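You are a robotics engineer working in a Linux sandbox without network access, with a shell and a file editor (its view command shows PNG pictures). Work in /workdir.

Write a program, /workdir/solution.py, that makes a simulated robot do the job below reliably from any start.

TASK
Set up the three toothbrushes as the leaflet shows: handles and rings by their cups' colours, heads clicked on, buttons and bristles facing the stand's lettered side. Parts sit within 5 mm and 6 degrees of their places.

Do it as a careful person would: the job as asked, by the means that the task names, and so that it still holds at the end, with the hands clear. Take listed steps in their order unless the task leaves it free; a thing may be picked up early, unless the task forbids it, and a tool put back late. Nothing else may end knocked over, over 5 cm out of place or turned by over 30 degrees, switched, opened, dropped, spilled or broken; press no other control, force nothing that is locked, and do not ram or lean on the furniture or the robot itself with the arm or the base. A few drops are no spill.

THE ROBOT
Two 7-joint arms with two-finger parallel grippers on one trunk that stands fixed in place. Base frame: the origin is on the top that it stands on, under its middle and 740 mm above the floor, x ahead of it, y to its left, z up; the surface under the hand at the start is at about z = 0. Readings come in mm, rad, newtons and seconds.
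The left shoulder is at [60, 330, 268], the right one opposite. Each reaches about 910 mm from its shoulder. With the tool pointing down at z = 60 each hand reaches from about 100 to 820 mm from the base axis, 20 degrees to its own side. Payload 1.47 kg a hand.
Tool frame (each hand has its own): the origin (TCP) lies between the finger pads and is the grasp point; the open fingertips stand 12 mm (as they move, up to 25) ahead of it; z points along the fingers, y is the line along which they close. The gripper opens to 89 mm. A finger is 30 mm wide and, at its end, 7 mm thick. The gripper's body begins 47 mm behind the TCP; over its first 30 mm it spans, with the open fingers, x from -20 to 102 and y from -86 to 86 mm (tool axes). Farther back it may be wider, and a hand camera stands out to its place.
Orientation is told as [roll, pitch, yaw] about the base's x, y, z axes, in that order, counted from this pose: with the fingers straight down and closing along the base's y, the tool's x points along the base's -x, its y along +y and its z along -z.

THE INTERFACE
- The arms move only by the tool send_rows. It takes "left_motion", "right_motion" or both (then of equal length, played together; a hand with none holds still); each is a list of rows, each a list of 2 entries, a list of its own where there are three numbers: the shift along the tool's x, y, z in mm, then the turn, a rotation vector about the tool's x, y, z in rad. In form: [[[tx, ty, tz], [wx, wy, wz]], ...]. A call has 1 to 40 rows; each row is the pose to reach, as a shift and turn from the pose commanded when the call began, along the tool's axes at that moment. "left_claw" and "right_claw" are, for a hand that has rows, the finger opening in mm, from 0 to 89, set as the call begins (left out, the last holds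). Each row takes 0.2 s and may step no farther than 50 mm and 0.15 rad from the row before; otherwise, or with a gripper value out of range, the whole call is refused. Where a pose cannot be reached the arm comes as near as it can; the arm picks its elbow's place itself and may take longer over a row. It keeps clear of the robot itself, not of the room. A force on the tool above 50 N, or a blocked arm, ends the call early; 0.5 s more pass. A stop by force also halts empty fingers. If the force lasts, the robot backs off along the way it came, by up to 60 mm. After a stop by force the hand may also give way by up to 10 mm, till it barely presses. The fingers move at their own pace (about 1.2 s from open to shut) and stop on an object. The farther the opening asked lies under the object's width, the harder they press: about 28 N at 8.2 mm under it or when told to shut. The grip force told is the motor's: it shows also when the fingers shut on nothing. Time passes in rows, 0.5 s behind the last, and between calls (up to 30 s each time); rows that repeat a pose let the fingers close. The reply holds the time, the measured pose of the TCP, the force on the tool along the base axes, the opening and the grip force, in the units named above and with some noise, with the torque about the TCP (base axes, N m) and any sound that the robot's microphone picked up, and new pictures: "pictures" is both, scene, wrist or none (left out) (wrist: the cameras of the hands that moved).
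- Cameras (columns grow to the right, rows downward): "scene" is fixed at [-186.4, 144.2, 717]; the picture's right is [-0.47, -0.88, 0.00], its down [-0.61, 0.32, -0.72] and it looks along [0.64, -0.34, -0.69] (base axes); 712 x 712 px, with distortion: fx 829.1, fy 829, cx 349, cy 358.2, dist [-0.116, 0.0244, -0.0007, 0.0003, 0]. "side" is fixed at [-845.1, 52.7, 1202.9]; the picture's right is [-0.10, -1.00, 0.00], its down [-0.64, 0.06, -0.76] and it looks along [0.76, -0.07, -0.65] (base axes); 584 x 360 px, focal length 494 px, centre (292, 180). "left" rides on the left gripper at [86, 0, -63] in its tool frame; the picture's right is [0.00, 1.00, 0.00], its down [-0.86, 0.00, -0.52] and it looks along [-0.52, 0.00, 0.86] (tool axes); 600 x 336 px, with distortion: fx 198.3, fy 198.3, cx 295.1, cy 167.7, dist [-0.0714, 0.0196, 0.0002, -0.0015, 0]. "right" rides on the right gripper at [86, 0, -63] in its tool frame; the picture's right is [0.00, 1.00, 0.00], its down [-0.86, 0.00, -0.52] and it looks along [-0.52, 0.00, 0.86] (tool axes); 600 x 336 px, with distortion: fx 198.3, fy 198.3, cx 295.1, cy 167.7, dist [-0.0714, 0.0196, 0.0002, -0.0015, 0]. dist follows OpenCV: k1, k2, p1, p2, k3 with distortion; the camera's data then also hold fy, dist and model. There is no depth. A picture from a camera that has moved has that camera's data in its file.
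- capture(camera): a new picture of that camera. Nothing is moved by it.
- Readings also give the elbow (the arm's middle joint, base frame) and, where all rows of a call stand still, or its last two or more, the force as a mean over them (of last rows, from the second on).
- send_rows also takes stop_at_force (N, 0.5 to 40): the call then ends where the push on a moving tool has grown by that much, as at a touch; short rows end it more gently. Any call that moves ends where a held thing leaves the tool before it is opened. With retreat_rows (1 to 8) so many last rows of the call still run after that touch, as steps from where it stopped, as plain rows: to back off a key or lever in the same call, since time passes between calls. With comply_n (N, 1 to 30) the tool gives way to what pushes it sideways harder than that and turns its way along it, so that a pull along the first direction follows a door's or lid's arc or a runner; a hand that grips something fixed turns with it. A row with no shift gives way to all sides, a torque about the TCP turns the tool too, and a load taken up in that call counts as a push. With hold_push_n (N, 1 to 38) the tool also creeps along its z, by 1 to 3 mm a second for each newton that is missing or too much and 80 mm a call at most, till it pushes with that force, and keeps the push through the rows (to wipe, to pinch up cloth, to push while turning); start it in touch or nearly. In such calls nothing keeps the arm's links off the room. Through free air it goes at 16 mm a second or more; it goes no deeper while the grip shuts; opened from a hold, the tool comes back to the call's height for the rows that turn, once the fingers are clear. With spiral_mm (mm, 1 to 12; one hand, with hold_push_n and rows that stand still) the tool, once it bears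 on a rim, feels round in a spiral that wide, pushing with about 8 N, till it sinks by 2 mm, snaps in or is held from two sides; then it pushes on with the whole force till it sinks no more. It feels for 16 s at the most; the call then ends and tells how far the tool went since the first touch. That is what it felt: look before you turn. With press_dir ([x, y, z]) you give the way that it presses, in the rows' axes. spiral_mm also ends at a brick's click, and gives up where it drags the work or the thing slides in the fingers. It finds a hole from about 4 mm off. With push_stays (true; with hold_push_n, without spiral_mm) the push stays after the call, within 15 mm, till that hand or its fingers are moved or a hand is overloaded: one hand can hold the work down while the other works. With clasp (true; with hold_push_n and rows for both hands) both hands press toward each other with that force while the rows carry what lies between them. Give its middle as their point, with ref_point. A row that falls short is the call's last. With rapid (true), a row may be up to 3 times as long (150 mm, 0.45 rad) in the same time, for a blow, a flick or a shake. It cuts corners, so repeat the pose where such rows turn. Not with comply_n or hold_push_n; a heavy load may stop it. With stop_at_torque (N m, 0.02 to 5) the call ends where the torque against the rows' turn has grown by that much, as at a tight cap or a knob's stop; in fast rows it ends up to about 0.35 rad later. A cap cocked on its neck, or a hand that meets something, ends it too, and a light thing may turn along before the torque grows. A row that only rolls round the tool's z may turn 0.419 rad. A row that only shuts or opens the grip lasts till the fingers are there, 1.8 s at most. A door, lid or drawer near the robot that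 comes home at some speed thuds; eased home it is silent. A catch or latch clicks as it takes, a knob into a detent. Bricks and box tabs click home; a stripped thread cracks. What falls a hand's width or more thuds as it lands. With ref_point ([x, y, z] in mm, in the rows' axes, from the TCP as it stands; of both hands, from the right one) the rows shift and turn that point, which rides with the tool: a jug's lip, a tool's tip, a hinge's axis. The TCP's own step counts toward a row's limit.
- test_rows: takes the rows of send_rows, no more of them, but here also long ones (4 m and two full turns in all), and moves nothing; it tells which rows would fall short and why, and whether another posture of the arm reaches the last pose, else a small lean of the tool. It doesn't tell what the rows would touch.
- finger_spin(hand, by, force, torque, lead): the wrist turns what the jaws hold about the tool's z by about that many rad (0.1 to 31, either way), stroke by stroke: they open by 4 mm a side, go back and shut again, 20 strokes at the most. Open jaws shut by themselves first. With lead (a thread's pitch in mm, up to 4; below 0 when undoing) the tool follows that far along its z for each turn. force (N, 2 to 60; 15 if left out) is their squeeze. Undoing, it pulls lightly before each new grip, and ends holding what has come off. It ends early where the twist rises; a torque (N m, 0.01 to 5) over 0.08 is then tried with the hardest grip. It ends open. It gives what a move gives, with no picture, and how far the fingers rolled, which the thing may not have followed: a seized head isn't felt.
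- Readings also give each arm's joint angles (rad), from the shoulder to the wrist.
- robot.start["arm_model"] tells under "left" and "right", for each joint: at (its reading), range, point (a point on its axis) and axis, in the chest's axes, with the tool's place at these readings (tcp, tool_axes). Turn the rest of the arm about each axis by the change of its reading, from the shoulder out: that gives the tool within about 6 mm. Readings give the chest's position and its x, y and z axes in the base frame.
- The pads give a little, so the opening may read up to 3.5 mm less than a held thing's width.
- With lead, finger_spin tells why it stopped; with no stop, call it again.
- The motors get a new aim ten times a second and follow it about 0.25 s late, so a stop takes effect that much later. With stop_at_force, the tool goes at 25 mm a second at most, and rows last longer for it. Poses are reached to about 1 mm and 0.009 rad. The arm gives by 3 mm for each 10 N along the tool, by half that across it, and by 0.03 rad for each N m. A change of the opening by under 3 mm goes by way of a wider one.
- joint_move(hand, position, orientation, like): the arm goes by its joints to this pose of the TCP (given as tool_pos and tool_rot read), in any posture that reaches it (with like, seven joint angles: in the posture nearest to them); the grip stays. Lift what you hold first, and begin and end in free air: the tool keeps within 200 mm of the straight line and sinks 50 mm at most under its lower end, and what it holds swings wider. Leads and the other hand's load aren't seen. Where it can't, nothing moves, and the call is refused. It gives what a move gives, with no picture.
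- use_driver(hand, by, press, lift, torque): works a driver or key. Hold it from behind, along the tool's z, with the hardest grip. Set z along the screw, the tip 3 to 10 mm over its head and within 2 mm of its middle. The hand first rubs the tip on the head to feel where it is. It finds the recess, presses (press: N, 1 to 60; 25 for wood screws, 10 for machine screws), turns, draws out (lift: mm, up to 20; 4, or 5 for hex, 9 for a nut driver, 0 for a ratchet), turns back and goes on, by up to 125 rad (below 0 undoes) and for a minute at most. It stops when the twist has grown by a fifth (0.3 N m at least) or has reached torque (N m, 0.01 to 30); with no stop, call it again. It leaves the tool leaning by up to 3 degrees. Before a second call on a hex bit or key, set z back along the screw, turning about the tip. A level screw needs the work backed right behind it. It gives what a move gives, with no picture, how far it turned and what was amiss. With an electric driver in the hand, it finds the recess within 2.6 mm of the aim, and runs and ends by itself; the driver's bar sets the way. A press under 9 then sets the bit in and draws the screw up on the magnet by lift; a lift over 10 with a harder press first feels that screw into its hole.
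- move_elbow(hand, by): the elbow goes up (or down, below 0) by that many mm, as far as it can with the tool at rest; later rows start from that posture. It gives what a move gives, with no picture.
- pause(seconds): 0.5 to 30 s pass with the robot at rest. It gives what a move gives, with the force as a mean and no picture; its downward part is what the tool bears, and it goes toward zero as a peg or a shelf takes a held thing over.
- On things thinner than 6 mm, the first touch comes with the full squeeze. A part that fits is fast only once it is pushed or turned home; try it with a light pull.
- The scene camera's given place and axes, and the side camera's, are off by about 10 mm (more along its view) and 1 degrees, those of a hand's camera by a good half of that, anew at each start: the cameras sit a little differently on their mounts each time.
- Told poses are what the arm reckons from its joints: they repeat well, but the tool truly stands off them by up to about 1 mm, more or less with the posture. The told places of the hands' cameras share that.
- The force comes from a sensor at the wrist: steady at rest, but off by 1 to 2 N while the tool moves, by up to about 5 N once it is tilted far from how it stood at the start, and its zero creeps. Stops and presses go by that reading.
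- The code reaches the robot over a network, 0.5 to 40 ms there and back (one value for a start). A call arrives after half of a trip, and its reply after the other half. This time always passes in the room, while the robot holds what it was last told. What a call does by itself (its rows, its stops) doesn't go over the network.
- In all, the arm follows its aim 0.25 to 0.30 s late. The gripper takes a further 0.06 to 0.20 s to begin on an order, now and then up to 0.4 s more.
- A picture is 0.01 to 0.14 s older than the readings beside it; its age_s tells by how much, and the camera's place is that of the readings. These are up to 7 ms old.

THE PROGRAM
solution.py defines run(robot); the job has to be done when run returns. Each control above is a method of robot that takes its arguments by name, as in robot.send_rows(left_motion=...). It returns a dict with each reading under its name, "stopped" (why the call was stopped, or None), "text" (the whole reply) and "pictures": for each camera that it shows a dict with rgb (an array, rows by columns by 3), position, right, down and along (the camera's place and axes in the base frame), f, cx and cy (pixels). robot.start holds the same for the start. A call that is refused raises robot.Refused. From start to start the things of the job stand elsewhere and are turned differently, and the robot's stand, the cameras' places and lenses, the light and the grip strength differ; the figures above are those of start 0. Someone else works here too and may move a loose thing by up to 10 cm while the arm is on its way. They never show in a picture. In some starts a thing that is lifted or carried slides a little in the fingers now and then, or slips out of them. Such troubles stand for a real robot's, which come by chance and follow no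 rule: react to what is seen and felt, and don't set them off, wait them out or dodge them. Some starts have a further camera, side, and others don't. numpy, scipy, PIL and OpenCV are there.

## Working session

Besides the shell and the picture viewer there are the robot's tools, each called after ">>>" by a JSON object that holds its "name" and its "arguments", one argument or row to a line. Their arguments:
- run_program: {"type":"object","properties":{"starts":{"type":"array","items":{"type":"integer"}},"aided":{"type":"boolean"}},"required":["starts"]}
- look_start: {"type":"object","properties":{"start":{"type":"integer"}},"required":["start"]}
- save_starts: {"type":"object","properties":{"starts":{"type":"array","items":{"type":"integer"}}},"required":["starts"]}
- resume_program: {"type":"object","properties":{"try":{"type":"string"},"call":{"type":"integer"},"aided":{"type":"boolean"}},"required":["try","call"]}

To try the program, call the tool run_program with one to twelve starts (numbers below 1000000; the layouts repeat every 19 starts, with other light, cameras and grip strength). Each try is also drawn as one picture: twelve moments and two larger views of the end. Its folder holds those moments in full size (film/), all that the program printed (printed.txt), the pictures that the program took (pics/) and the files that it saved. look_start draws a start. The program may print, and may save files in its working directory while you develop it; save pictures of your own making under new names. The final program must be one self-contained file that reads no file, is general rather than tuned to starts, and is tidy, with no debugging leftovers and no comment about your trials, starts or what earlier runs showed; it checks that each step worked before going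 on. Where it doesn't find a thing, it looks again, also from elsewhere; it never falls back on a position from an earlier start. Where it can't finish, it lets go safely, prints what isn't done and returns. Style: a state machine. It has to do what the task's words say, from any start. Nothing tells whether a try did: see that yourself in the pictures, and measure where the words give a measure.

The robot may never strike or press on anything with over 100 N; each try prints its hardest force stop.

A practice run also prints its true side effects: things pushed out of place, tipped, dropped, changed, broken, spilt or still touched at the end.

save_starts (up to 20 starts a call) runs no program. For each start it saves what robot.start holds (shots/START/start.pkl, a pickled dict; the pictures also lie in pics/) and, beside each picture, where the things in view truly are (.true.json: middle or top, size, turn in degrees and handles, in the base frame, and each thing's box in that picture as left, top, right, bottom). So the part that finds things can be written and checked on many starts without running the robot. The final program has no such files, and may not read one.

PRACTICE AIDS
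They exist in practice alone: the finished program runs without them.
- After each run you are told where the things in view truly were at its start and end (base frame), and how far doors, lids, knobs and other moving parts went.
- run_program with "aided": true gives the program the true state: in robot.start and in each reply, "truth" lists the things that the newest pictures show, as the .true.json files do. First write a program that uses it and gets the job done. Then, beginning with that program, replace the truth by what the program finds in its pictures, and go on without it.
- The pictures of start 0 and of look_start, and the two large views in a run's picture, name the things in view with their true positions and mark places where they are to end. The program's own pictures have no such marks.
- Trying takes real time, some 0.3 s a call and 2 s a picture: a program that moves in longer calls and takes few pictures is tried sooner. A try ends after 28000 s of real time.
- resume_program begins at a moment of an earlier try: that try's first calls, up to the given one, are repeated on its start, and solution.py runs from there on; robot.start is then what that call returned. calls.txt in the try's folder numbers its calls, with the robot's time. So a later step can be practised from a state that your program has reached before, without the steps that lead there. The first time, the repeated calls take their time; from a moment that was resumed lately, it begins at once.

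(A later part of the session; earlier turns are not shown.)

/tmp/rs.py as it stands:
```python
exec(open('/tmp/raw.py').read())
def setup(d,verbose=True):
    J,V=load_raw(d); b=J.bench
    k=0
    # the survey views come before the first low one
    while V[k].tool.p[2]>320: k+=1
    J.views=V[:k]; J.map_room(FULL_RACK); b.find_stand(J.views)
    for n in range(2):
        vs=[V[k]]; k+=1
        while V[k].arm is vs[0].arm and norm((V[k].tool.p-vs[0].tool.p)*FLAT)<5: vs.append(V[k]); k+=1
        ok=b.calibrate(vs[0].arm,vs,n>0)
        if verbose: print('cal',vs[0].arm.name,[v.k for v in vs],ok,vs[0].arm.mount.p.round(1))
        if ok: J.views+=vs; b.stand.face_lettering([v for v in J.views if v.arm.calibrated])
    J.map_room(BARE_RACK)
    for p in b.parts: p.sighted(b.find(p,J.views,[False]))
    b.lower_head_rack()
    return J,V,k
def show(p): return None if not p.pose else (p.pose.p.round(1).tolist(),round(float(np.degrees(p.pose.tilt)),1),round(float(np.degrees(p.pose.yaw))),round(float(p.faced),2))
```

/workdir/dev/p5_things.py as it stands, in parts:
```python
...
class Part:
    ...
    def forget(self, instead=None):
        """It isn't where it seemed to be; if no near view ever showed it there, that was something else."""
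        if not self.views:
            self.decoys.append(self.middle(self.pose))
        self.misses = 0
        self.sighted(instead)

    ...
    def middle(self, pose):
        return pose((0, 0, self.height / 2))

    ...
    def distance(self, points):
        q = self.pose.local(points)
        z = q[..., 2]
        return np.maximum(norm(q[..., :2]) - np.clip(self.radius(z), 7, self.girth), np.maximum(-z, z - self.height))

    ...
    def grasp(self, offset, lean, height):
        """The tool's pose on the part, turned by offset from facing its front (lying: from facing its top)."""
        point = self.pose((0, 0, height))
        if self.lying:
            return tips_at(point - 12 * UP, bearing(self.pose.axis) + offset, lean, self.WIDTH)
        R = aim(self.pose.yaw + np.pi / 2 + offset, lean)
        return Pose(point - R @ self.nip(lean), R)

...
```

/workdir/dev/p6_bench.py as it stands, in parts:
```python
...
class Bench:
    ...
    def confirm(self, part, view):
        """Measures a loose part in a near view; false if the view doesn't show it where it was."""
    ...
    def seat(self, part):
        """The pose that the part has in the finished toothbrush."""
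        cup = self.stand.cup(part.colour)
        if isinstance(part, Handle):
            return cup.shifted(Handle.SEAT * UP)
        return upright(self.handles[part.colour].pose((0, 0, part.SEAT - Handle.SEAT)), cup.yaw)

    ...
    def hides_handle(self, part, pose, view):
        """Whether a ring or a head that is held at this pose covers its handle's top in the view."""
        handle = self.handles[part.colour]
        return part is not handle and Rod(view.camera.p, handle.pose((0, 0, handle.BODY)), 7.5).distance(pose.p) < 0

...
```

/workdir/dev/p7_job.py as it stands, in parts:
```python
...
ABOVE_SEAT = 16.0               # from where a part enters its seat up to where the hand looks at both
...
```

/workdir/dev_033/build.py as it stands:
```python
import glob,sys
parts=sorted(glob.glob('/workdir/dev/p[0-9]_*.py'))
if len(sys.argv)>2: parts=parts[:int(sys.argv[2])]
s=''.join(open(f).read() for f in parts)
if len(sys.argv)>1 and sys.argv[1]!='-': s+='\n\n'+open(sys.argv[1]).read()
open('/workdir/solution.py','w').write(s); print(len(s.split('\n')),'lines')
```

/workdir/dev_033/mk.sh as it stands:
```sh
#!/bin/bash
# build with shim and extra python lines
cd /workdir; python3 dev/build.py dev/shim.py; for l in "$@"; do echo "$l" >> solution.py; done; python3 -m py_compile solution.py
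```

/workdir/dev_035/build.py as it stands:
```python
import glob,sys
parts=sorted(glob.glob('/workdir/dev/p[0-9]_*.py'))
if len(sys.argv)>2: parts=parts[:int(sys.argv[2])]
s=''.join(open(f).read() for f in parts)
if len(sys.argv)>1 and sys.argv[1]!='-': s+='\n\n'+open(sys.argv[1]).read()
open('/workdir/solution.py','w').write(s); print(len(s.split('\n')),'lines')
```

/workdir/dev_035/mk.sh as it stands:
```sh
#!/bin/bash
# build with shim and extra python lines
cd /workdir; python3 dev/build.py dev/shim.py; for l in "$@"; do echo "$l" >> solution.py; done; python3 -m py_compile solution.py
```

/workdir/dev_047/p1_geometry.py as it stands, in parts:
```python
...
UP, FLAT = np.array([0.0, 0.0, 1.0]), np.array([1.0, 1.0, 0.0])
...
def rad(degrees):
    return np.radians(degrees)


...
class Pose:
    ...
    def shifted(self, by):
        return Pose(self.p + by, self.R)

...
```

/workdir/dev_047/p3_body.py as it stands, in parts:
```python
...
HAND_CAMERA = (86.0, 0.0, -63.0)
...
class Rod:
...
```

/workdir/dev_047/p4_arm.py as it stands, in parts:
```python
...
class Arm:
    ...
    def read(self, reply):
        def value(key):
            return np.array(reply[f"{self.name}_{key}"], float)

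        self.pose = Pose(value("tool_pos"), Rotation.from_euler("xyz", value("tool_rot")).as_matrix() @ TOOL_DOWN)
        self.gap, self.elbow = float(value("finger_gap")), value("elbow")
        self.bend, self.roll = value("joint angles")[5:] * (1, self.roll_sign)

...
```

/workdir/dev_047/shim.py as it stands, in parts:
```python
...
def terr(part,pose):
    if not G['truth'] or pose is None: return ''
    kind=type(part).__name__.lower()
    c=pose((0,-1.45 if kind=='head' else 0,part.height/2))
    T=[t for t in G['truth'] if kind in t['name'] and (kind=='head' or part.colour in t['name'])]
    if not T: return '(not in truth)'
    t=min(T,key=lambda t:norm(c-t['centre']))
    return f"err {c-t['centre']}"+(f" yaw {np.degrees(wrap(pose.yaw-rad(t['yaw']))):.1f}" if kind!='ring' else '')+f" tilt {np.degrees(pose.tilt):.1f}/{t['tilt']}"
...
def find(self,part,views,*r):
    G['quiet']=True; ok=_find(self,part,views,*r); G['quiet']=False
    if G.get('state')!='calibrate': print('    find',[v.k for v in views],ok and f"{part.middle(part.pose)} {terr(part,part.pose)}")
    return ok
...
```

```bash
cd /workdir && python3 - <<'EOF'
s=open('dev/shim.py').read()
s=s.replace('''ok and f"{part.middle(part.pose)} {terr(part,part.pose)}")''','''ok and f"{part.middle(ok)} {terr(part,ok)}")''')
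open('dev/shim.py','w').write(s)
EOF
cat > /tmp/r3.py <<'EOF'
exec(open('/tmp/rs.py').read())
J,V,k=setup('runs/047_start207',False); b=J.bench
for name,ks in (('pink',(19,20,21)),('teal',(27,))):
    part=b.handles[name]; vs=[V[k] for k in ks]
    for v in vs: v.gap=52
    print(name,show(part),[b.confirm(part,v) for v in vs])
    part.forget(b.find(part,vs)); print('  ->',show(part),len(part.decoys),b.confirm(part,vs[0]),show(part),len(part.decoys))
    part.pose=b.seat(part); part.at_seat=True
# how near the held foot is to the sight line, by lean
b.handles['yellow'].pose=b.seat(b.handles['yellow'])
for part in (b.rings['yellow'],b.heads['yellow']):
    part.pose=b.seat(part).shifted((ABOVE_SEAT+part.ENTRY)*UP); out=[]
    for lean in (36,24,12,0,-12,-24,-36):
        t=part.grasp(0,rad(lean),part.HOLD)
        out.append((lean,round(float(Rod(t(HAND_CAMERA),b.handles['yellow'].pose((0,0,138)),0).distance(part.pose.p)),1)))
    print(part.name,out)
EOF
python3 /tmp/r3.py
```

```text
pink ([153.8, 117.9, 5.0], 0.1, -45, 0.0) [False, True, True]
  -> ([161.5, 111.5, 5.3], 0.8, -45, 0.0) 0 True ([160.5, 111.7, 5.4], 1.1, -12, 0.32) 0
teal ([103.6, 170.2, 5.0], 0.1, -45, 0.0) [False]
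  -> ([113.1, 163.0, 5.0], 0.1, -45, 0.0) 1 True ([113.4, 162.9, 5.0], 0.0, -36, 0.09) 0
yellow ring [(36, 36.5), (24, 32.4), (12, 28.5), (0, 23.9), (-12, 18.3), (-24, 13.2), (-36, 7.1)]
head for the yellow handle [(36, 31.9), (24, 28.4), (12, 24.5), (0, 20.4), (-12, 16.1), (-24, 11.6), (-36, 7.0)]
```

```bash
cd /workdir && sed -i 's/handle.BODY)), 7.5).distance(pose.p)/handle.BODY)), 9.5).distance(pose.p)/' dev/p6_bench.py && grep -n "9.5).distance" dev/p6_bench.py && bash dev/mk.sh "RANDOM_DROPS=2" && cat dev/sum.sh
```

```text
325:        return part is not handle and Rod(view.camera.p, handle.pose((0, 0, handle.BODY)), 9.5).distance(pose.p) < 0
2277 lines
#!/bin/bash
# troubles, grasps and low agreements of runs
for d in "$@"; do echo "== $d"; grep -v '^\.\.\.\.' $d/printed.txt | grep -E '^[a-z]+( \(.*\))?:|^Not done|^The three|^pictures|a=0\.[0-5]|push False|mount|! .*(stopped|reach|thud)|Error|Traceback' | cut -c1-170 | uniq; done
```

>>> {"name": "run_program", "arguments": {
  "starts": [202,207,214,215,216,217,221,226],
  "aided": true
}}

```text
start 202: the program ran to its end; ended at 1413 s after 975 calls; force stops 0; side effects: none; picture: runs/048_start202/film.png
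truly, at the start (base frame, mm): charging stand middle [458.0, -207.0, 17.0], turned -67.0 degrees; pink toothbrush handle middle [269.0, 7.0, 88.0], turned -15.0 degrees; pink ring middle [349.0, -271.0, 4.0], turned -145.0 degrees; yellow toothbrush handle middle [318.0, -42.0, 88.0], turned -70.0 degrees; yellow ring middle [187.0, -232.0, 4.0], turned -174.0 degrees; teal toothbrush handle middle [219.0, 57.0, 88.0], turned -35.0 degrees; teal ring middle [321.0, -234.0, 4.0], turned 85.0 degrees; brush head middle [592.0, -319.0, 52.0], turned -65.0 degrees; brush head middle [636.0, -362.0, 52.0], turned -30.0 degrees; brush head middle [678.0, -405.0, 52.0], turned -10.0 degrees; leaflet middle [639.0, -93.0, 133.0], turned -49.0 degrees
truly, at the end (base frame, mm): charging stand middle [458.0, -207.0, 17.0], turned -67.0 degrees; pink toothbrush handle middle [435.0, -134.0, 91.0], turned -68.0 degrees; pink ring middle [435.0, -134.0, 150.0], turned -54.0 degrees; yellow toothbrush handle middle [464.0, -205.0, 91.0], turned -67.0 degrees; yellow ring middle [465.0, -205.0, 150.0], turned -178.0 degrees; teal toothbrush handle middle [493.0, -275.0, 91.0], turned -68.0 degrees; teal ring middle [494.0, -275.0, 150.0], turned -177.0 degrees; brush head middle [463.0, -205.0, 194.0], turned -67.0 degrees; brush head middle [492.0, -276.0, 194.0], turned -67.0 degrees; brush head middle [433.0, -135.0, 194.0], turned -68.0 degrees; leaflet middle [639.0, -93.0, 133.0], turned -49.0 degrees
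he three toothbrushes are set up.
..............................................................................................................................................................................................................................................................................................................................................................................................................................................................................................................................................................................................................................................................................................................................................................................................................................................................................................................................................................................................................................................................................................................................................................................................................................................................................................................................................................................................................................................................................................................................................................................................................................................................................................................................................................................................................................................................................................................................................................................................................................................................................................................................................................................................................................................................................................................................................................................................................................................................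..................................
pictures 128 troubles 8 done 9 drops 0 tests 199 0 165 real 2013

start 207: the program ran to its end; ended at 976 s after 645 calls; force stops 0; side effects: none; picture: runs/048_start207/film.png
truly, at the start (base frame, mm): charging stand middle [247.0, -135.0, 17.0], turned 160.0 degrees; pink toothbrush handle middle [163.0, 113.0, 88.0], turned -15.0 degrees; pink ring middle [334.0, -297.0, 4.0], turned 153.0 degrees; yellow toothbrush handle middle [212.0, 64.0, 88.0], turned -70.0 degrees; yellow ring middle [208.0, -327.0, 4.0], turned 34.0 degrees; teal toothbrush handle middle [113.0, 163.0, 88.0], turned -35.0 degrees; teal ring middle [267.0, -332.0, 4.0], turned -46.0 degrees; brush head middle [486.0, -213.0, 52.0], turned -65.0 degrees; brush head middle [529.0, -256.0, 52.0], turned -30.0 degrees; brush head middle [572.0, -299.0, 52.0], turned -10.0 degrees; leaflet middle [615.0, -56.0, 133.0], turned -48.0 degrees
truly, at the end (base frame, mm): charging stand middle [247.0, -135.0, 17.0], turned 160.0 degrees; pink toothbrush handle middle [316.0, -167.0, 91.0], turned 157.0 degrees; pink ring middle [316.0, -167.0, 150.0], turned -4.0 degrees; yellow toothbrush handle middle [245.0, -141.0, 91.0], turned 159.0 degrees; yellow ring middle [245.0, -141.0, 150.0], turned -11.0 degrees; teal toothbrush handle middle [173.0, -114.0, 91.0], turned 159.0 degrees; teal ring middle [173.0, -114.0, 150.0], turned 22.0 degrees; brush head middle [173.0, -112.0, 194.0], turned 160.0 degrees; brush head middle [246.0, -139.0, 194.0], turned 160.0 degrees; brush head middle [317.0, -166.0, 194.0], turned 159.0 degrees; leaflet middle [615.0, -56.0, 133.0], turned -48.0 degrees
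The three toothbrushes are set up.
.............................................................................................................................................................................................................................................................................................................................................................................................................................................................................................................................................................................................................................................................................................................................................................................................................................................................................................................................................................................................................................................................................................................................................................................................................................................................................................................................................................................................................................................................................................................................................................................................................................................................................................................................................................................................................................................................................................................................................................................................................................................................................................................................................................................................................................................................................................................................................................................................................................................................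...................................
pictures 89 troubles 2 done 9 drops 2 tests 137 1 153 real 1510

start 214: the program ran to its end; ended at 1203 s after 811 calls; force stops 0; side effects: none; picture: runs/048_start214/film.png
truly, at the start (base frame, mm): charging stand middle [286.0, -102.0, 17.0], turned 17.0 degrees; pink toothbrush handle middle [127.0, 148.0, 88.0], turned -15.0 degrees; pink ring middle [206.0, -258.0, 4.0], turned -79.0 degrees; yellow toothbrush handle middle [177.0, 99.0, 88.0], turned -70.0 degrees; yellow ring middle [213.0, 35.0, 4.0], turned -40.0 degrees; teal toothbrush handle middle [78.0, 198.0, 88.0], turned -35.0 degrees; teal ring middle [130.0, -168.0, 4.0], turned 131.0 degrees; brush head middle [451.0, -178.0, 52.0], turned -65.0 degrees; brush head middle [494.0, -221.0, 52.0], turned -30.0 degrees; brush head middle [537.0, -263.0, 52.0], turned -10.0 degrees; leaflet middle [522.0, 35.0, 133.0], turned -38.0 degrees
truly, at the end (base frame, mm): charging stand middle [286.0, -102.0, 17.0], turned 17.0 degrees; pink toothbrush handle middle [211.0, -118.0, 91.0], turned 18.0 degrees; pink ring middle [211.0, -118.0, 150.0], turned 162.0 degrees; yellow toothbrush handle middle [285.0, -96.0, 91.0], turned 17.0 degrees; yellow ring middle [285.0, -96.0, 150.0], turned -127.0 degrees; teal toothbrush handle middle [358.0, -75.0, 91.0], turned 17.0 degrees; teal ring middle [358.0, -76.0, 150.0], turned -47.0 degrees; brush head middle [286.0, -98.0, 194.0], turned 16.0 degrees; brush head middle [358.0, -77.0, 194.0], turned 17.0 degrees; brush head middle [212.0, -120.0, 194.0], turned 16.0 degrees; leaflet middle [522.0, 35.0, 133.0], turned -38.0 degrees
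e three toothbrushes are set up.
...............................................................................................................................................................................................................................................................................................................................................................................................................................................................................................................................................................................................................................................................................................................................................................................................................................................................................................................................................................................................................................................................................................................................................................................................................................................................................................................................................................................................................................................................................................................................................................................................................................................................................................................................................................................................................................................................................................................................................................................................................................................................................................................................................................................................................................................................................................................................................................................................................................................................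.................................
pictures 103 troubles 3 done 9 drops 2 tests 181 12 194 real 1919

start 215: the program ran to its end; ended at 1095 s after 761 calls; force stops 0; side effects: none; picture: runs/048_start215/film.png
truly, at the start (base frame, mm): charging stand middle [331.0, -74.0, 17.0], turned -74.0 degrees; pink toothbrush handle middle [163.0, 113.0, 88.0], turned -15.0 degrees; pink ring middle [234.0, -151.0, 4.0], turned -110.0 degrees; yellow toothbrush handle middle [212.0, 64.0, 88.0], turned -70.0 degrees; yellow ring middle [120.0, -207.0, 4.0], turned 0.0 degrees; teal toothbrush handle middle [113.0, 163.0, 88.0], turned -35.0 degrees; teal ring middle [243.0, -211.0, 4.0], turned 102.0 degrees; brush head middle [486.0, -213.0, 52.0], turned -65.0 degrees; brush head middle [529.0, -256.0, 52.0], turned -30.0 degrees; brush head middle [572.0, -299.0, 52.0], turned -10.0 degrees; leaflet middle [540.0, 43.0, 133.0], turned -43.0 degrees
truly, at the end (base frame, mm): charging stand middle [331.0, -74.0, 17.0], turned -74.0 degrees; pink toothbrush handle middle [315.0, 1.0, 91.0], turned -73.0 degrees; pink ring middle [315.0, 0.0, 150.0], turned 141.0 degrees; yellow toothbrush handle middle [337.0, -73.0, 91.0], turned -74.0 degrees; yellow ring middle [337.0, -72.0, 150.0], turned -98.0 degrees; teal toothbrush handle middle [358.0, -146.0, 91.0], turned -72.0 degrees; teal ring middle [359.0, -146.0, 150.0], turned -86.0 degrees; brush head middle [335.0, -73.0, 194.0], turned -73.0 degrees; brush head middle [357.0, -147.0, 194.0], turned -74.0 degrees; brush head middle [313.0, 0.0, 194.0], turned -74.0 degrees; leaflet middle [540.0, 43.0, 133.0], turned -43.0 degrees
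he three toothbrushes are set up.
..............................................................................................................................................................................................................................................................................................................................................................................................................................................................................................................................................................................................................................................................................................................................................................................................................................................................................................................................................................................................................................................................................................................................................................................................................................................................................................................................................................................................................................................................................................................................................................................................................................................................................................................................................................................................................................................................................................................................................................................................................................................................................................................................................................................................................................................................................................................................................................................................................................................................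..................................
pictures 79 troubles 2 done 9 drops 1 tests 175 22 184 real 1724

start 216: the program ran to its end; ended at 868 s after 592 calls; force stops 0; side effects: none; picture: runs/048_start216/film.png
truly, at the start (base frame, mm): charging stand middle [408.0, -119.0, 17.0], turned 104.0 degrees; pink toothbrush handle middle [269.0, 78.0, 88.0], turned -15.0 degrees; pink ring middle [527.0, -245.0, 4.0], turned 104.0 degrees; yellow toothbrush handle middle [318.0, 28.0, 88.0], turned -70.0 degrees; yellow ring middle [260.0, -155.0, 4.0], turned 125.0 degrees; teal toothbrush handle middle [219.0, 127.0, 88.0], turned -35.0 degrees; teal ring middle [342.0, -274.0, 4.0], turned -29.0 degrees; brush head middle [592.0, -248.0, 52.0], turned -65.0 degrees; brush head middle [636.0, -291.0, 52.0], turned -30.0 degrees; brush head middle [678.0, -334.0, 52.0], turned -10.0 degrees; leaflet middle [574.0, 33.0, 133.0], turned -43.0 degrees
truly, at the end (base frame, mm): charging stand middle [408.0, -119.0, 17.0], turned 104.0 degrees; pink toothbrush handle middle [420.0, -195.0, 91.0], turned 106.0 degrees; pink ring middle [420.0, -195.0, 150.0], turned -30.0 degrees; yellow toothbrush handle middle [402.0, -120.0, 91.0], turned 103.0 degrees; yellow ring middle [402.0, -120.0, 150.0], turned -148.0 degrees; teal toothbrush handle middle [384.0, -47.0, 91.0], turned 104.0 degrees; teal ring middle [384.0, -47.0, 150.0], turned 160.0 degrees; brush head middle [422.0, -194.0, 194.0], turned 104.0 degrees; brush head middle [385.0, -46.0, 194.0], turned 104.0 degrees; brush head middle [404.0, -119.0, 194.0], turned 104.0 degrees; leaflet middle [574.0, 33.0, 133.0], turned -43.0 degrees
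The three toothbrushes are set up.
.............................................................................................................................................................................................................................................................................................................................................................................................................................................................................................................................................................................................................................................................................................................................................................................................................................................................................................................................................................................................................................................................................................................................................................................................................................................................................................................................................................................................................................................................................................................................................................................................................................................................................................................................................................................................................................................................................................................................................................................................................................................................................................................................................................................................................................................................................................................................................................................................................................................................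...................................
pictures 73 troubles 2 done 9 drops 2 tests 120 0 121 real 1349

start 217: the program ran to its end; ended at 881 s after 608 calls; force stops 0; side effects: none; picture: runs/048_start217/film.png
truly, at the start (base frame, mm): charging stand middle [345.0, 186.0, 17.0], turned -179.0 degrees; pink toothbrush handle middle [395.0, 415.0, 88.0], turned -60.0 degrees; pink ring middle [207.0, 81.0, 4.0], turned 34.0 degrees; yellow toothbrush handle middle [395.0, 345.0, 88.0], turned -115.0 degrees; yellow ring middle [235.0, 339.0, 4.0], turned 31.0 degrees; teal toothbrush handle middle [395.0, 485.0, 88.0], turned -80.0 degrees; teal ring middle [151.0, 182.0, 4.0], turned 45.0 degrees; brush head middle [393.0, -44.0, 52.0], turned -110.0 degrees; brush head middle [393.0, -105.0, 52.0], turned -75.0 degrees; brush head middle [394.0, -166.0, 52.0], turned -55.0 degrees; leaflet middle [590.0, -25.0, 133.0], turned -90.0 degrees
truly, at the end (base frame, mm): charging stand middle [345.0, 186.0, 17.0], turned -179.0 degrees; pink toothbrush handle middle [420.0, 180.0, 91.0], turned -180.0 degrees; pink ring middle [420.0, 180.0, 150.0], turned -76.0 degrees; yellow toothbrush handle middle [345.0, 179.0, 91.0], turned -178.0 degrees; yellow ring middle [345.0, 180.0, 150.0], turned -39.0 degrees; teal toothbrush handle middle [268.0, 178.0, 91.0], turned -179.0 degrees; teal ring middle [268.0, 178.0, 150.0], turned 16.0 degrees; brush head middle [345.0, 181.0, 194.0], turned -178.0 degrees; brush head middle [420.0, 182.0, 194.0], turned -178.0 degrees; brush head middle [268.0, 180.0, 194.0], turned -179.0 degrees
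he three toothbrushes are set up.
..............................................................................................................................................................................................................................................................................................................................................................................................................................................................................................................................................................................................................................................................................................................................................................................................................................................................................................................................................................................................................................................................................................................................................................................................................................................................................................................................................................................................................................................................................................................................................................................................................................................................................................................................................................................................................................................................................................................................................................................................................................................................................................................................................................................................................................................................................................................................................................................................................................................................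..................................
pictures 76 troubles 2 done 9 drops 1 tests 142 14 144 real 1346

start 221: the program ran to its end; ended at 1074 s after 756 calls; force stops 0; side effects: none; picture: runs/048_start221/film.png
truly, at the start (base frame, mm): charging stand middle [458.0, -207.0, 17.0], turned -67.0 degrees; pink toothbrush handle middle [269.0, 7.0, 88.0], turned -15.0 degrees; pink ring middle [349.0, -271.0, 4.0], turned -145.0 degrees; yellow toothbrush handle middle [318.0, -42.0, 88.0], turned -70.0 degrees; yellow ring middle [187.0, -232.0, 4.0], turned -174.0 degrees; teal toothbrush handle middle [219.0, 57.0, 88.0], turned -35.0 degrees; teal ring middle [321.0, -234.0, 4.0], turned 85.0 degrees; brush head middle [592.0, -319.0, 52.0], turned -65.0 degrees; brush head middle [636.0, -362.0, 52.0], turned -30.0 degrees; brush head middle [678.0, -405.0, 52.0], turned -10.0 degrees; leaflet middle [639.0, -93.0, 133.0], turned -49.0 degrees
truly, at the end (base frame, mm): charging stand middle [458.0, -207.0, 17.0], turned -67.0 degrees; pink toothbrush handle middle [435.0, -134.0, 91.0], turned -68.0 degrees; pink ring middle [434.0, -134.0, 150.0], turned 12.0 degrees; yellow toothbrush handle middle [464.0, -205.0, 91.0], turned -68.0 degrees; yellow ring middle [464.0, -205.0, 150.0], turned -177.0 degrees; teal toothbrush handle middle [493.0, -274.0, 91.0], turned -67.0 degrees; teal ring middle [493.0, -274.0, 150.0], turned -59.0 degrees; brush head middle [463.0, -205.0, 194.0], turned -67.0 degrees; brush head middle [492.0, -275.0, 194.0], turned -67.0 degrees; brush head middle [434.0, -135.0, 194.0], turned -68.0 degrees; leaflet middle [639.0, -93.0, 133.0], turned -49.0 degrees
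The three toothbrushes are set up.
.............................................................................................................................................................................................................................................................................................................................................................................................................................................................................................................................................................................................................................................................................................................................................................................................................................................................................................................................................................................................................................................................................................................................................................................................................................................................................................................................................................................................................................................................................................................................................................................................................................................................................................................................................................................................................................................................................................................................................................................................................................................................................................................................................................................................................................................................................................................................................................................................................................................................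...................................
pictures 94 troubles 3 done 9 drops 2 tests 156 0 143 real 1660

start 226: the program ran to its end; ended at 1373 s after 924 calls; force stops 0; side effects: none; picture: runs/048_start226/film.png
truly, at the start (base frame, mm): charging stand middle [247.0, -135.0, 17.0], turned 160.0 degrees; pink toothbrush handle middle [163.0, 113.0, 88.0], turned -15.0 degrees; pink ring middle [334.0, -297.0, 4.0], turned 153.0 degrees; yellow toothbrush handle middle [212.0, 64.0, 88.0], turned -70.0 degrees; yellow ring middle [208.0, -327.0, 4.0], turned 34.0 degrees; teal toothbrush handle middle [113.0, 163.0, 88.0], turned -35.0 degrees; teal ring middle [267.0, -332.0, 4.0], turned -46.0 degrees; brush head middle [486.0, -213.0, 52.0], turned -65.0 degrees; brush head middle [529.0, -256.0, 52.0], turned -30.0 degrees; brush head middle [572.0, -299.0, 52.0], turned -10.0 degrees; leaflet middle [615.0, -56.0, 133.0], turned -48.0 degrees
truly, at the end (base frame, mm): charging stand middle [247.0, -135.0, 17.0], turned 160.0 degrees; pink toothbrush handle middle [317.0, -167.0, 91.0], turned 160.0 degrees; pink ring middle [316.0, -166.0, 150.0], turned -121.0 degrees; yellow toothbrush handle middle [244.0, -140.0, 91.0], turned 160.0 degrees; yellow ring middle [244.0, -140.0, 150.0], turned -60.0 degrees; teal toothbrush handle middle [174.0, -114.0, 91.0], turned 159.0 degrees; teal ring middle [174.0, -113.0, 150.0], turned 21.0 degrees; brush head middle [245.0, -138.0, 194.0], turned 159.0 degrees; brush head middle [175.0, -112.0, 194.0], turned 160.0 degrees; brush head middle [317.0, -165.0, 194.0], turned 160.0 degrees; leaflet middle [615.0, -56.0, 133.0], turned -48.0 degrees
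he three toothbrushes are set up.
..............................................................................................................................................................................................................................................................................................................................................................................................................................................................................................................................................................................................................................................................................................................................................................................................................................................................................................................................................................................................................................................................................................................................................................................................................................................................................................................................................................................................................................................................................................................................................................................................................................................................................................................................................................................................................................................................................................................................................................................................................................................................................................................................................................................................................................................................................................................................................................................................................................................................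..................................
pictures 122 troubles 3 done 9 drops 2 tests 208 4 264 real 2119
```

```bash
cd /workdir; bash dev/sum.sh runs/048_start*
```

```text
== runs/048_start202
    mount left [-4.7  0.3 -1. ] [0.1 0.6 0.9]
    mount right [  2.6   1.8 -12.2] [-0.2  0.1  0.1]
carry (pink handle): dropped on purpose
nudge (pink handle): no hand can get at it
    #32 pink handle STANDING a=0.58 d=[ 1.  -8.3  0. ] err [  1.6  -4.3 -21.8] yaw -17.5 tilt 0.7/0
nudge (pink handle): no hand can get at it
carry (teal handle): dropped on purpose
    #37 teal handle IN_CUP a=0.10 d=[ 0.1 -0.2 -0. ] err [195.9  23.3  79. ] yaw 6.5 tilt 0.7/91
      ! 436.8 stopped in row 12 (right hand): the arm was blocked (arm near the robot's body); the commanded pose is now the measured 
pick (teal handle): stopped in row 12 (right hand): the arm was blocked (arm near the robot's body); the commanded pose is now the measured one
    #58 pink handle STANDING+ a=0.53 d=[ 1.9  1.3 -0. ] err [ -0.4   7.9 -21.7] yaw -12.9 tilt 0.6/0
    #59 pink handle STANDING a=0.52 d=[ 9.2 -5.4 -0.1] err [  9.    2.6 -21.7] yaw -12.9 tilt 0.7/0
    #59 pink handle STANDING+ a=0.58 d=[ 5.2  1.  -0. ] err [ 14.5   3.2 -21.8] yaw -121.6 tilt 0.8/0
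    #63 pink handle STANDING a=0.54 d=[ 1.9 -7.7  0. ] err [  0.2  -2.4 -21.5] yaw -13.0 tilt 1.0/0
    #64 pink handle STANDING a=0.56 d=[ 2.6 -7.7  0. ] err [  0.6  -2.5 -21.5] yaw -13.0 tilt 0.7/0
    #69 pink handle STANDING a=0.56 d=[ 1.4 -8.6  0.1] err [  0.   -2.8 -21.8] yaw -17.6 tilt 1.1/0
nudge (pink handle): no hand can get at it
    #75 pink handle STANDING a=0.58 d=[ 1.4 -9.3  0.1] err [  0.1  -3.2 -21.7] yaw -17.5 tilt 1.2/0
    #76 pink handle STANDING+ a=0.59 d=[-0.1 -2.2  0.1] err [  1.1  -6.2 -21.7] yaw 103.5 tilt 1.3/0
nudge (pink handle): no hand can get at it
    #81 pink handle STANDING a=0.58 d=[ 1.5 -9.8  0.2] err [  0.1  -3.4 -21.6] yaw -17.5 tilt 1.3/0
    #81 pink handle STANDING+ a=0.53 d=[ 1.3  0.6 -0. ] err [ -0.6   7.  -21.8] yaw -12.8 tilt 1.2/0
    #82 pink handle STANDING+ a=0.51 d=[ 1.8  1.1 -0. ] err [  1.4   8.2 -21.8] yaw -11.8 tilt 1.3/0
pick (pink handle): the fingers met something on the way down
    #83 pink handle STANDING a=0.54 d=[-2.3 -3.1  0.1] err [ -1.    5.  -21.7] yaw -11.8 tilt 1.3/0
    #84 pink handle STANDING a=0.50 d=[-0.   6.3 -0.1] err [  1.5  14.5 -21.9] yaw -11.8 tilt 1.4/0
    #89 pink handle GRIPPED+ a=0.52 d=[3.  0.9 0.2] err [-5.8 -2.9 45.3] yaw -8.5 tilt 1.2/3
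    #99 pink ring STANDING a=0.00 d=[0. 0. 0.] err [   5.1 -168.5    0. ] tilt 0.1/0
    #100 pink ring STANDING a=0.00 d=[0. 0. 0.] err [   5.1 -168.5    0. ] tilt 0.1/0
    #101 pink ring STANDING a=0.00 d=[0. 0. 0.] err [   5.1 -168.5    0. ] tilt 0.1/0
The three toothbrushes are set up.
pictures 128 troubles 8 done 9 drops 0 tests 199 0 165 real 2013
== runs/048_start207
    mount left [-3.   3.9  0.9] [-0.1  0.1  0.1]
    mount right [ 2.9 -0.1 -7.1] [-0.6  0.6 -0.4]
    #19 pink handle STANDING a=0.12 d=[-1.2 -2.4  0. ] err [-11.1   3.9   0. ] yaw -30.0 tilt 0.1/0
    #20 pink handle STANDING a=0.15 d=[-7.6 -1.   0. ] err [-17.5   5.2   0. ] yaw -30.0 tilt 0.1/0
    #21 pink handle STANDING a=0.06 d=[-0.4 -3.8  0. ] err [-10.2   2.4   0. ] yaw -30.0 tilt 0.1/0
    #27 teal handle STANDING a=0.29 d=[-4.  -3.9  0. ] err [-14.1   4.1  -0. ] yaw -10.0 tilt 0.1/0
      ! 362.0 heard: thud
place (yellow ring): something fell
    #39 yellow ring GRIPPED a=0.48 d=[ 0.3  1.4 -0.8] err [-0.3 -0.3 -1.3] tilt 0.2/0
    #47 teal ring GRIPPED a=0.58 d=[-0.2  0.2 -0.2] err [-0.1  0.1 -0.1] tilt 0.2/0
      ! 656.5 heard: thud
carry (head for the pink handle): something fell
    #65 head for the pin GRIPPED a=0.22 d=[-0.2 -0.5 -0. ] err [-1.4  1.9 -0.3] yaw 88.9 tilt 0.3/2
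    #66 head for the pin STANDING a=0.00 d=[0. 0. 0.] err [12.5 79.4 32.5] yaw -72.0 tilt 0.0/92
    #67 head for the pin STANDING a=0.00 d=[0. 0. 0.] err [12.5 79.4 32.5] yaw -72.0 tilt 0.0/92
    #68 head for the pin STANDING a=0.00 d=[0. 0. 0.] err [12.5 79.4 32.5] yaw -72.0 tilt 0.0/92
    #75 head for the pin GRIPPED a=0.33 d=[0.1 0.7 0.1] err [1.3 1.7 1.7] yaw -78.0 tilt 0.3/1
The three toothbrushes are set up.
pictures 89 troubles 2 done 9 drops 2 tests 137 1 153 real 1510
== runs/048_start214
    mount left [ 1.1  2.  -6.4] [ 0.3 -0.4 -0.3]
    mount right [ 2.8 -0.7  6.2] [0.2 0.  0.1]
      ! 144.3 heard: thud
carry (yellow handle): something fell
    #48 yellow ring STANDING a=0.00 d=[0. 0. 0.] err [-55.1   2.1   0.1] tilt 0.1/0
    #49 yellow ring STANDING a=0.00 d=[0. 0. 0.] err [-55.1   2.1   0.1] tilt 0.1/0
    #50 yellow ring STANDING a=0.00 d=[0. 0. 0.] err [-55.1   2.1   0.1] tilt 0.1/0
    #61 teal ring GRIPPED a=0.56 d=[ 0.1  0.2 -0.2] err [-0.1  1.6 -0.5] tilt 0.2/0
      ! 817.7 heard: thud
carry (head for the pink handle): something fell
    #76 head for the pin GRIPPED a=0.22 d=[ 0.1  0.2 -0. ] err [1.4 0.1 1.3] yaw 88.8 tilt 0.1/2
    #77 head for the pin STANDING a=0.00 d=[0. 0. 0.] err [ 0.  59.6 32.5] yaw -28.0 tilt 0.0/92
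    #78 head for the pin STANDING a=0.00 d=[0. 0. 0.] err [ 0.  59.6 32.5] yaw -28.0 tilt 0.0/92
    #79 head for the pin STANDING a=0.00 d=[0. 0. 0.] err [ 0.  59.6 32.5] yaw -28.0 tilt 0.0/92
place (head for the pink handle): it slipped out of the fingers
The three toothbrushes are set up.
pictures 103 troubles 3 done 9 drops 2 tests 181 12 194 real 1919
== runs/048_start215
    mount left [-2.8  5.9  8.9] [ 0.1  0.  -0. ]
    mount right [2.5 6.2 5. ] [-0.5 -0.4 -0.2]
carry (yellow handle): dropped on purpose
      ! 650.9 heard: thud
place (yellow ring): something fell
    #55 pink ring GRIPPED a=0.59 d=[-0.8 -0.5 -0.6] err [-0.4 -0.5 -0. ] tilt 0.1/0
The three toothbrushes are set up.
pictures 79 troubles 2 done 9 drops 1 tests 175 22 184 real 1724
== runs/048_start216
    mount left [-2.7 -1.3  8.7] [-0.3 -0.3 -0.2]
    mount right [ 3.1 -1.7 -3.6] [-0.3  0.5  0.3]
    #31 yellow ring GRIPPED a=0.59 d=[ 0.5 -0.6 -0.3] err [-0.4 -0.7 -0.8] tilt 0.2/0
      ! 415.4 heard: thud
place (pink ring): something fell
      ! 591.3 heard: thud
place (teal ring): something fell
The three toothbrushes are set up.
pictures 73 troubles 2 done 9 drops 2 tests 120 0 121 real 1349
== runs/048_start217
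    mount left [0.1 1.7 0.9] [-0.6 -0.1 -0. ]
    mount right [ 2.9  0.9 -3.6] [0.5 0.7 0.3]
      ! 141.8 heard: thud
carry (yellow handle): something fell
carry (pink handle): dropped on purpose
The three toothbrushes are set up.
pictures 76 troubles 2 done 9 drops 1 tests 142 14 144 real 1346
== runs/048_start221
    mount left [0.2 6.8 4.8] [-0.1 -0.  -0. ]
    mount right [6.7 3.4 4.5] [-0.4 -0.1 -0. ]
carry (yellow handle): dropped on purpose
      ! 441.8 heard: thud
carry (teal handle): something fell
      ! 507.9 heard: thud stopped in row 8 (right hand): the held thing left the tool; the commanded pose is now the measured one
place (teal handle): stopped in row 8 (right hand): the held thing left the tool; the commanded pose is now the measured one
    #62 pink ring STANDING a=0.00 d=[0. 0. 0.] err [52.4 20.3  0.2] tilt 0.1/0
    #63 pink ring STANDING a=0.00 d=[0. 0. 0.] err [52.4 20.3  0.2] tilt 0.1/0
    #64 pink ring STANDING a=0.00 d=[0. 0. 0.] err [52.4 20.3  0.2] tilt 0.1/0
    #69 teal ring STANDING a=0.00 d=[0. 0. 0.] err [33.6 19.   0.1] tilt 0.1/0
    #70 teal ring STANDING a=0.00 d=[0. 0. 0.] err [33.6 19.   0.1] tilt 0.1/0
    #71 teal ring STANDING a=0.00 d=[0. 0. 0.] err [33.6 19.   0.1] tilt 0.1/0
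    #74 teal ring GRIPPED a=0.42 d=[-0.8  0.5 -0.3] err [0.  1.4 0.1] tilt 0.0/1
The three toothbrushes are set up.
pictures 94 troubles 3 done 9 drops 2 tests 156 0 143 real 1660
== runs/048_start226
    mount left [12.7 -2.3 -8.1] [-0.4  0.3  0.2]
    mount right [ -0.1  -2.4 -10. ] [-0.2  0.4 -0.6]
    #19 pink handle STANDING a=0.10 d=[-4.6 -1.1 -0. ] err [-10.5   6.6  -0. ] yaw -30.0 tilt 0.3/0
      ! 353.5 heard: thud
carry (teal handle): something fell
pick (pink ring): the fingers didn't close on it
    #51 pink ring STANDING a=0.00 d=[0. 0. 0.] err [13.5 67.4  0.2] tilt 0.1/0
    #52 pink ring STANDING a=0.00 d=[0. 0. 0.] err [13.5 67.4  0.2] tilt 0.1/0
    #53 pink ring STANDING a=0.00 d=[0. 0. 0.] err [13.5 67.4  0.2] tilt 0.1/0
      ! 802.7 heard: thud
carry (head for the yellow handle): something fell
    #67 head for the yel LYING x1 a=0.38 at [ 569.4 -270.4   10.5] err [ -2.7  28.7 -42.9] yaw 54.4 tilt 97.1/0
    #68 head for the yel LYING x1 a=0.41 at [ 575.7 -262.9    8.1] err [  3.7  36.1 -45.3] yaw -104.0 tilt 89.8/0
    #70 head for the yel LYING x1 a=0.42 at [ 562.2 -266.9   13.2] err [ -9.8  32.2 -40.2] yaw -156.4 tilt 86.0/0
    #71 head for the yel LYING x1 a=0.38 at [ 564.7 -266.7   14.4] err [ -7.3  32.4 -39.1] yaw -160.6 tilt 87.7/0
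    #73 head for the yel LYING x1 a=0.36 at [ 474.1 -242.1   18.3] err [-55.1  13.9 -35.2] yaw -81.2 tilt 82.2/0
    #74 head for the yel LYING x1 a=0.31 at [ 490.2 -259.1    8.1] err [-38.8  -3.1 -45.3] yaw -67.7 tilt 89.7/0
    #79 head for the yel LYING x1 a=0.57 at [ 601.8 -296.2   26.6] err [ 30.    2.9 -26.9] yaw 87.4 tilt 85.2/0
    #81 head for the yel LYING x1 a=0.52 at [ 589.2 -294.5   32.4] err [ 17.2   4.5 -21.1] yaw 94.5 tilt 89.4/0
    #83 head for the yel LYING x1 a=0.41 at [ 191.8 -149.9    8.1] err [-119.2  -29.9   -6.4] yaw 142.8 tilt 89.9/95
    #94 head for the yel LYING x1 a=0.31 at [ 566.8 -246.2   10.8] err [ 256.1 -126.3   -3.6] yaw 135.3 tilt 103.6/95
    #95 head for the yel LYING x1 a=0.50 at [ 549.5 -247.1    9. ] err [ 238.8 -127.1   -5.4] yaw -37.7 tilt 76.6/95
    #96 head for the yel LYING x1 a=0.28 at [ 549.6 -246.5    9.7] err [ 238.9 -126.6   -4.7] yaw -39.5 tilt 78.0/95
    #97 head for the yel LYING x1 a=0.22 at [ 711.6 -282.7    8.1] err [ 400.6 -162.7   -6.4] yaw -52.9 tilt 90.1/95
    #98 head for the yel LYING x1 a=0.19 at [ 713.4 -283.1    8.1] err [ 402.4 -163.1   -6.4] yaw -50.9 tilt 90.0/95
    #99 head for the yel LYING x1 a=0.25 at [ 707.9 -280.1    6.8] err [ 396.8 -160.1   -7.7] yaw -54.3 tilt 92.6/95
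    #100 head for the yel LYING x1 a=0.58 at [428.1  13.6   5.3] err [117.2 133.4  -9.1] yaw 114.5 tilt 98.5/95
    #101 head for the yel LYING x1 a=0.59 at [427.    9.8   8.1] err [115.9 129.8  -6.3] yaw 94.8 tilt 89.9/95
    #103 head for the yel LYING x1 a=0.53 at [ 302.8 -116.6    8.7] err [-8.5  3.3 -5.8] yaw 176.8 tilt 78.4/95
    #104 head for the yel LYING x1 a=0.53 at [ 302.1 -116.3    8.2] err [-8.9  3.7 -6.3] yaw 172.9 tilt 90.0/95
    #113 head for the yel GRIPPED a=0.33 d=[-0.1  0.3  0. ] err [2.3 2.  0. ] yaw -87.1 tilt 0.1/1
The three toothbrushes are set up.
pictures 122 troubles 3 done 9 drops 2 tests 208 4 264 real 2119
```

```bash
cd /workdir && python3 dev/build.py - && python3 -m py_compile solution.py && diff dev/solution_047.py solution.py; awk 'length>120' solution.py | wc -l; python3 -m pyflakes solution.py 2>&1 | head; grep -n -i -E "truth|open\(|pickle|debug|trial|start [0-9]" solution.py; cp solution.py dev/solution_049.py; mkdir -p dev_049 && cp dev/p*.py dev/shim.py dev_049/; python3 -c "print([(n,n%19) for n in range(228,252)])"
```

```text
2066 lines
785c785,790
<     def forget(self):
---
>     def sighted(self, pose):
>         """Notes a first, rough sighting, or (None) that there is none."""
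>         self.pose, self.faced, self.views = pose, 0.0, []
>         return bool(pose)
> 
>     def forget(self, instead=None):
789c794,798
<         self.pose, self.misses = None, 0
---
>         self.misses = 0
>         self.sighted(instead)
> 
>     def decoys_at(self, pose):
>         return [norm(self.middle(pose) - decoy) < 15 for decoy in self.decoys]
815a825,828
>     def sunk(self, pose):
>         """Whether this pose would put it well into the bench."""
>         return pose(self.hull(0))[:, 2].min() < -12
> 
1163c1176,1177
<     scores = [agrees + bonus + part.alike(pose, views) + part.top_seen(pose, views) for (pose, agrees), bonus in fits]
---
>     scores = [agrees + bonus + part.alike(pose, views) + part.top_seen(pose, views) - 3 * part.sunk(pose)
>               for (pose, agrees), bonus in fits]
1366c1380
<         return [pose for pose in poses if all(norm(part.middle(pose) - p) > 15 for p in part.decoys)]
---
>         return [pose for pose in poses if not any(part.decoys_at(pose))]
1369c1383
<         """Sets the part's pose to the standing or lying candidate that the views together bear out best."""
---
>         """The standing or lying candidate that the views together bear out best; None if they bear out none."""
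1384,1386c1398
<         if found:
<             part.pose, part.faced, part.views = max(found, key=lambda option: option[0])[1], 0.0, []
<         return bool(found)
---
>         return max(found, key=lambda option: option[0])[1] if found else None
1404a1417
>         part.decoys = [decoy for decoy, here in zip(part.decoys, part.decoys_at(pose)) if not here]
1428a1442,1446
>     def hides_handle(self, part, pose, view):
>         """Whether a ring or a head that is held at this pose covers its handle's top in the view."""
>         handle = self.handles[part.colour]
>         return part is not handle and Rod(view.camera.p, handle.pose((0, 0, handle.BODY)), 9.5).distance(pose.p) < 0
> 
1666,1667c1684
<         part.forget()
<         self.bench.find(part, views)
---
>         part.forget(self.bench.find(part, views))
1790,1796c1807,1814
<         views = self.glances()
<         view = next(views)
<         self.check_grip(view)
<         if self.setting_down or any(self.bench.track_seat(self.part, view) for view in itertools.chain([view], views)):
<             return
<         self.bench.handles[self.part.colour].done = False
<         raise Trouble("its place isn't in sight")
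---
>         part, bench, views = self.part, self.bench, self.glances()
>         nearest = next(views)
>         self.check_grip(nearest)
>         clear = (view for view in itertools.chain([nearest], views)
>                  if not bench.hides_handle(part, view.tool @ self.arm.grip, view))
>         if not self.setting_down and not any(bench.track_seat(part, view) for view in clear):
>             bench.handles[part.colour].done = False
>             raise Trouble("its place isn't in sight")
1869c1887
<             bench.find(part, self.views, [False])
---
>             part.sighted(bench.find(part, self.views, [False]))
1890c1908
<             if self.bench.find(self.part, views):
---
>             if self.part.sighted(self.bench.find(self.part, views)):
0
python3.13: No module named pyflakes
[(228, 0), (229, 1), (230, 2), (231, 3), (232, 4), (233, 5), (234, 6), (235, 7), (236, 8), (237, 9), (238, 10), (239, 11), (240, 12), (241, 13), (242, 14), (243, 15), (244, 16), (245, 17), (246, 18), (247, 0), (248, 1), (249, 2), (250, 3), (251, 4)]
```

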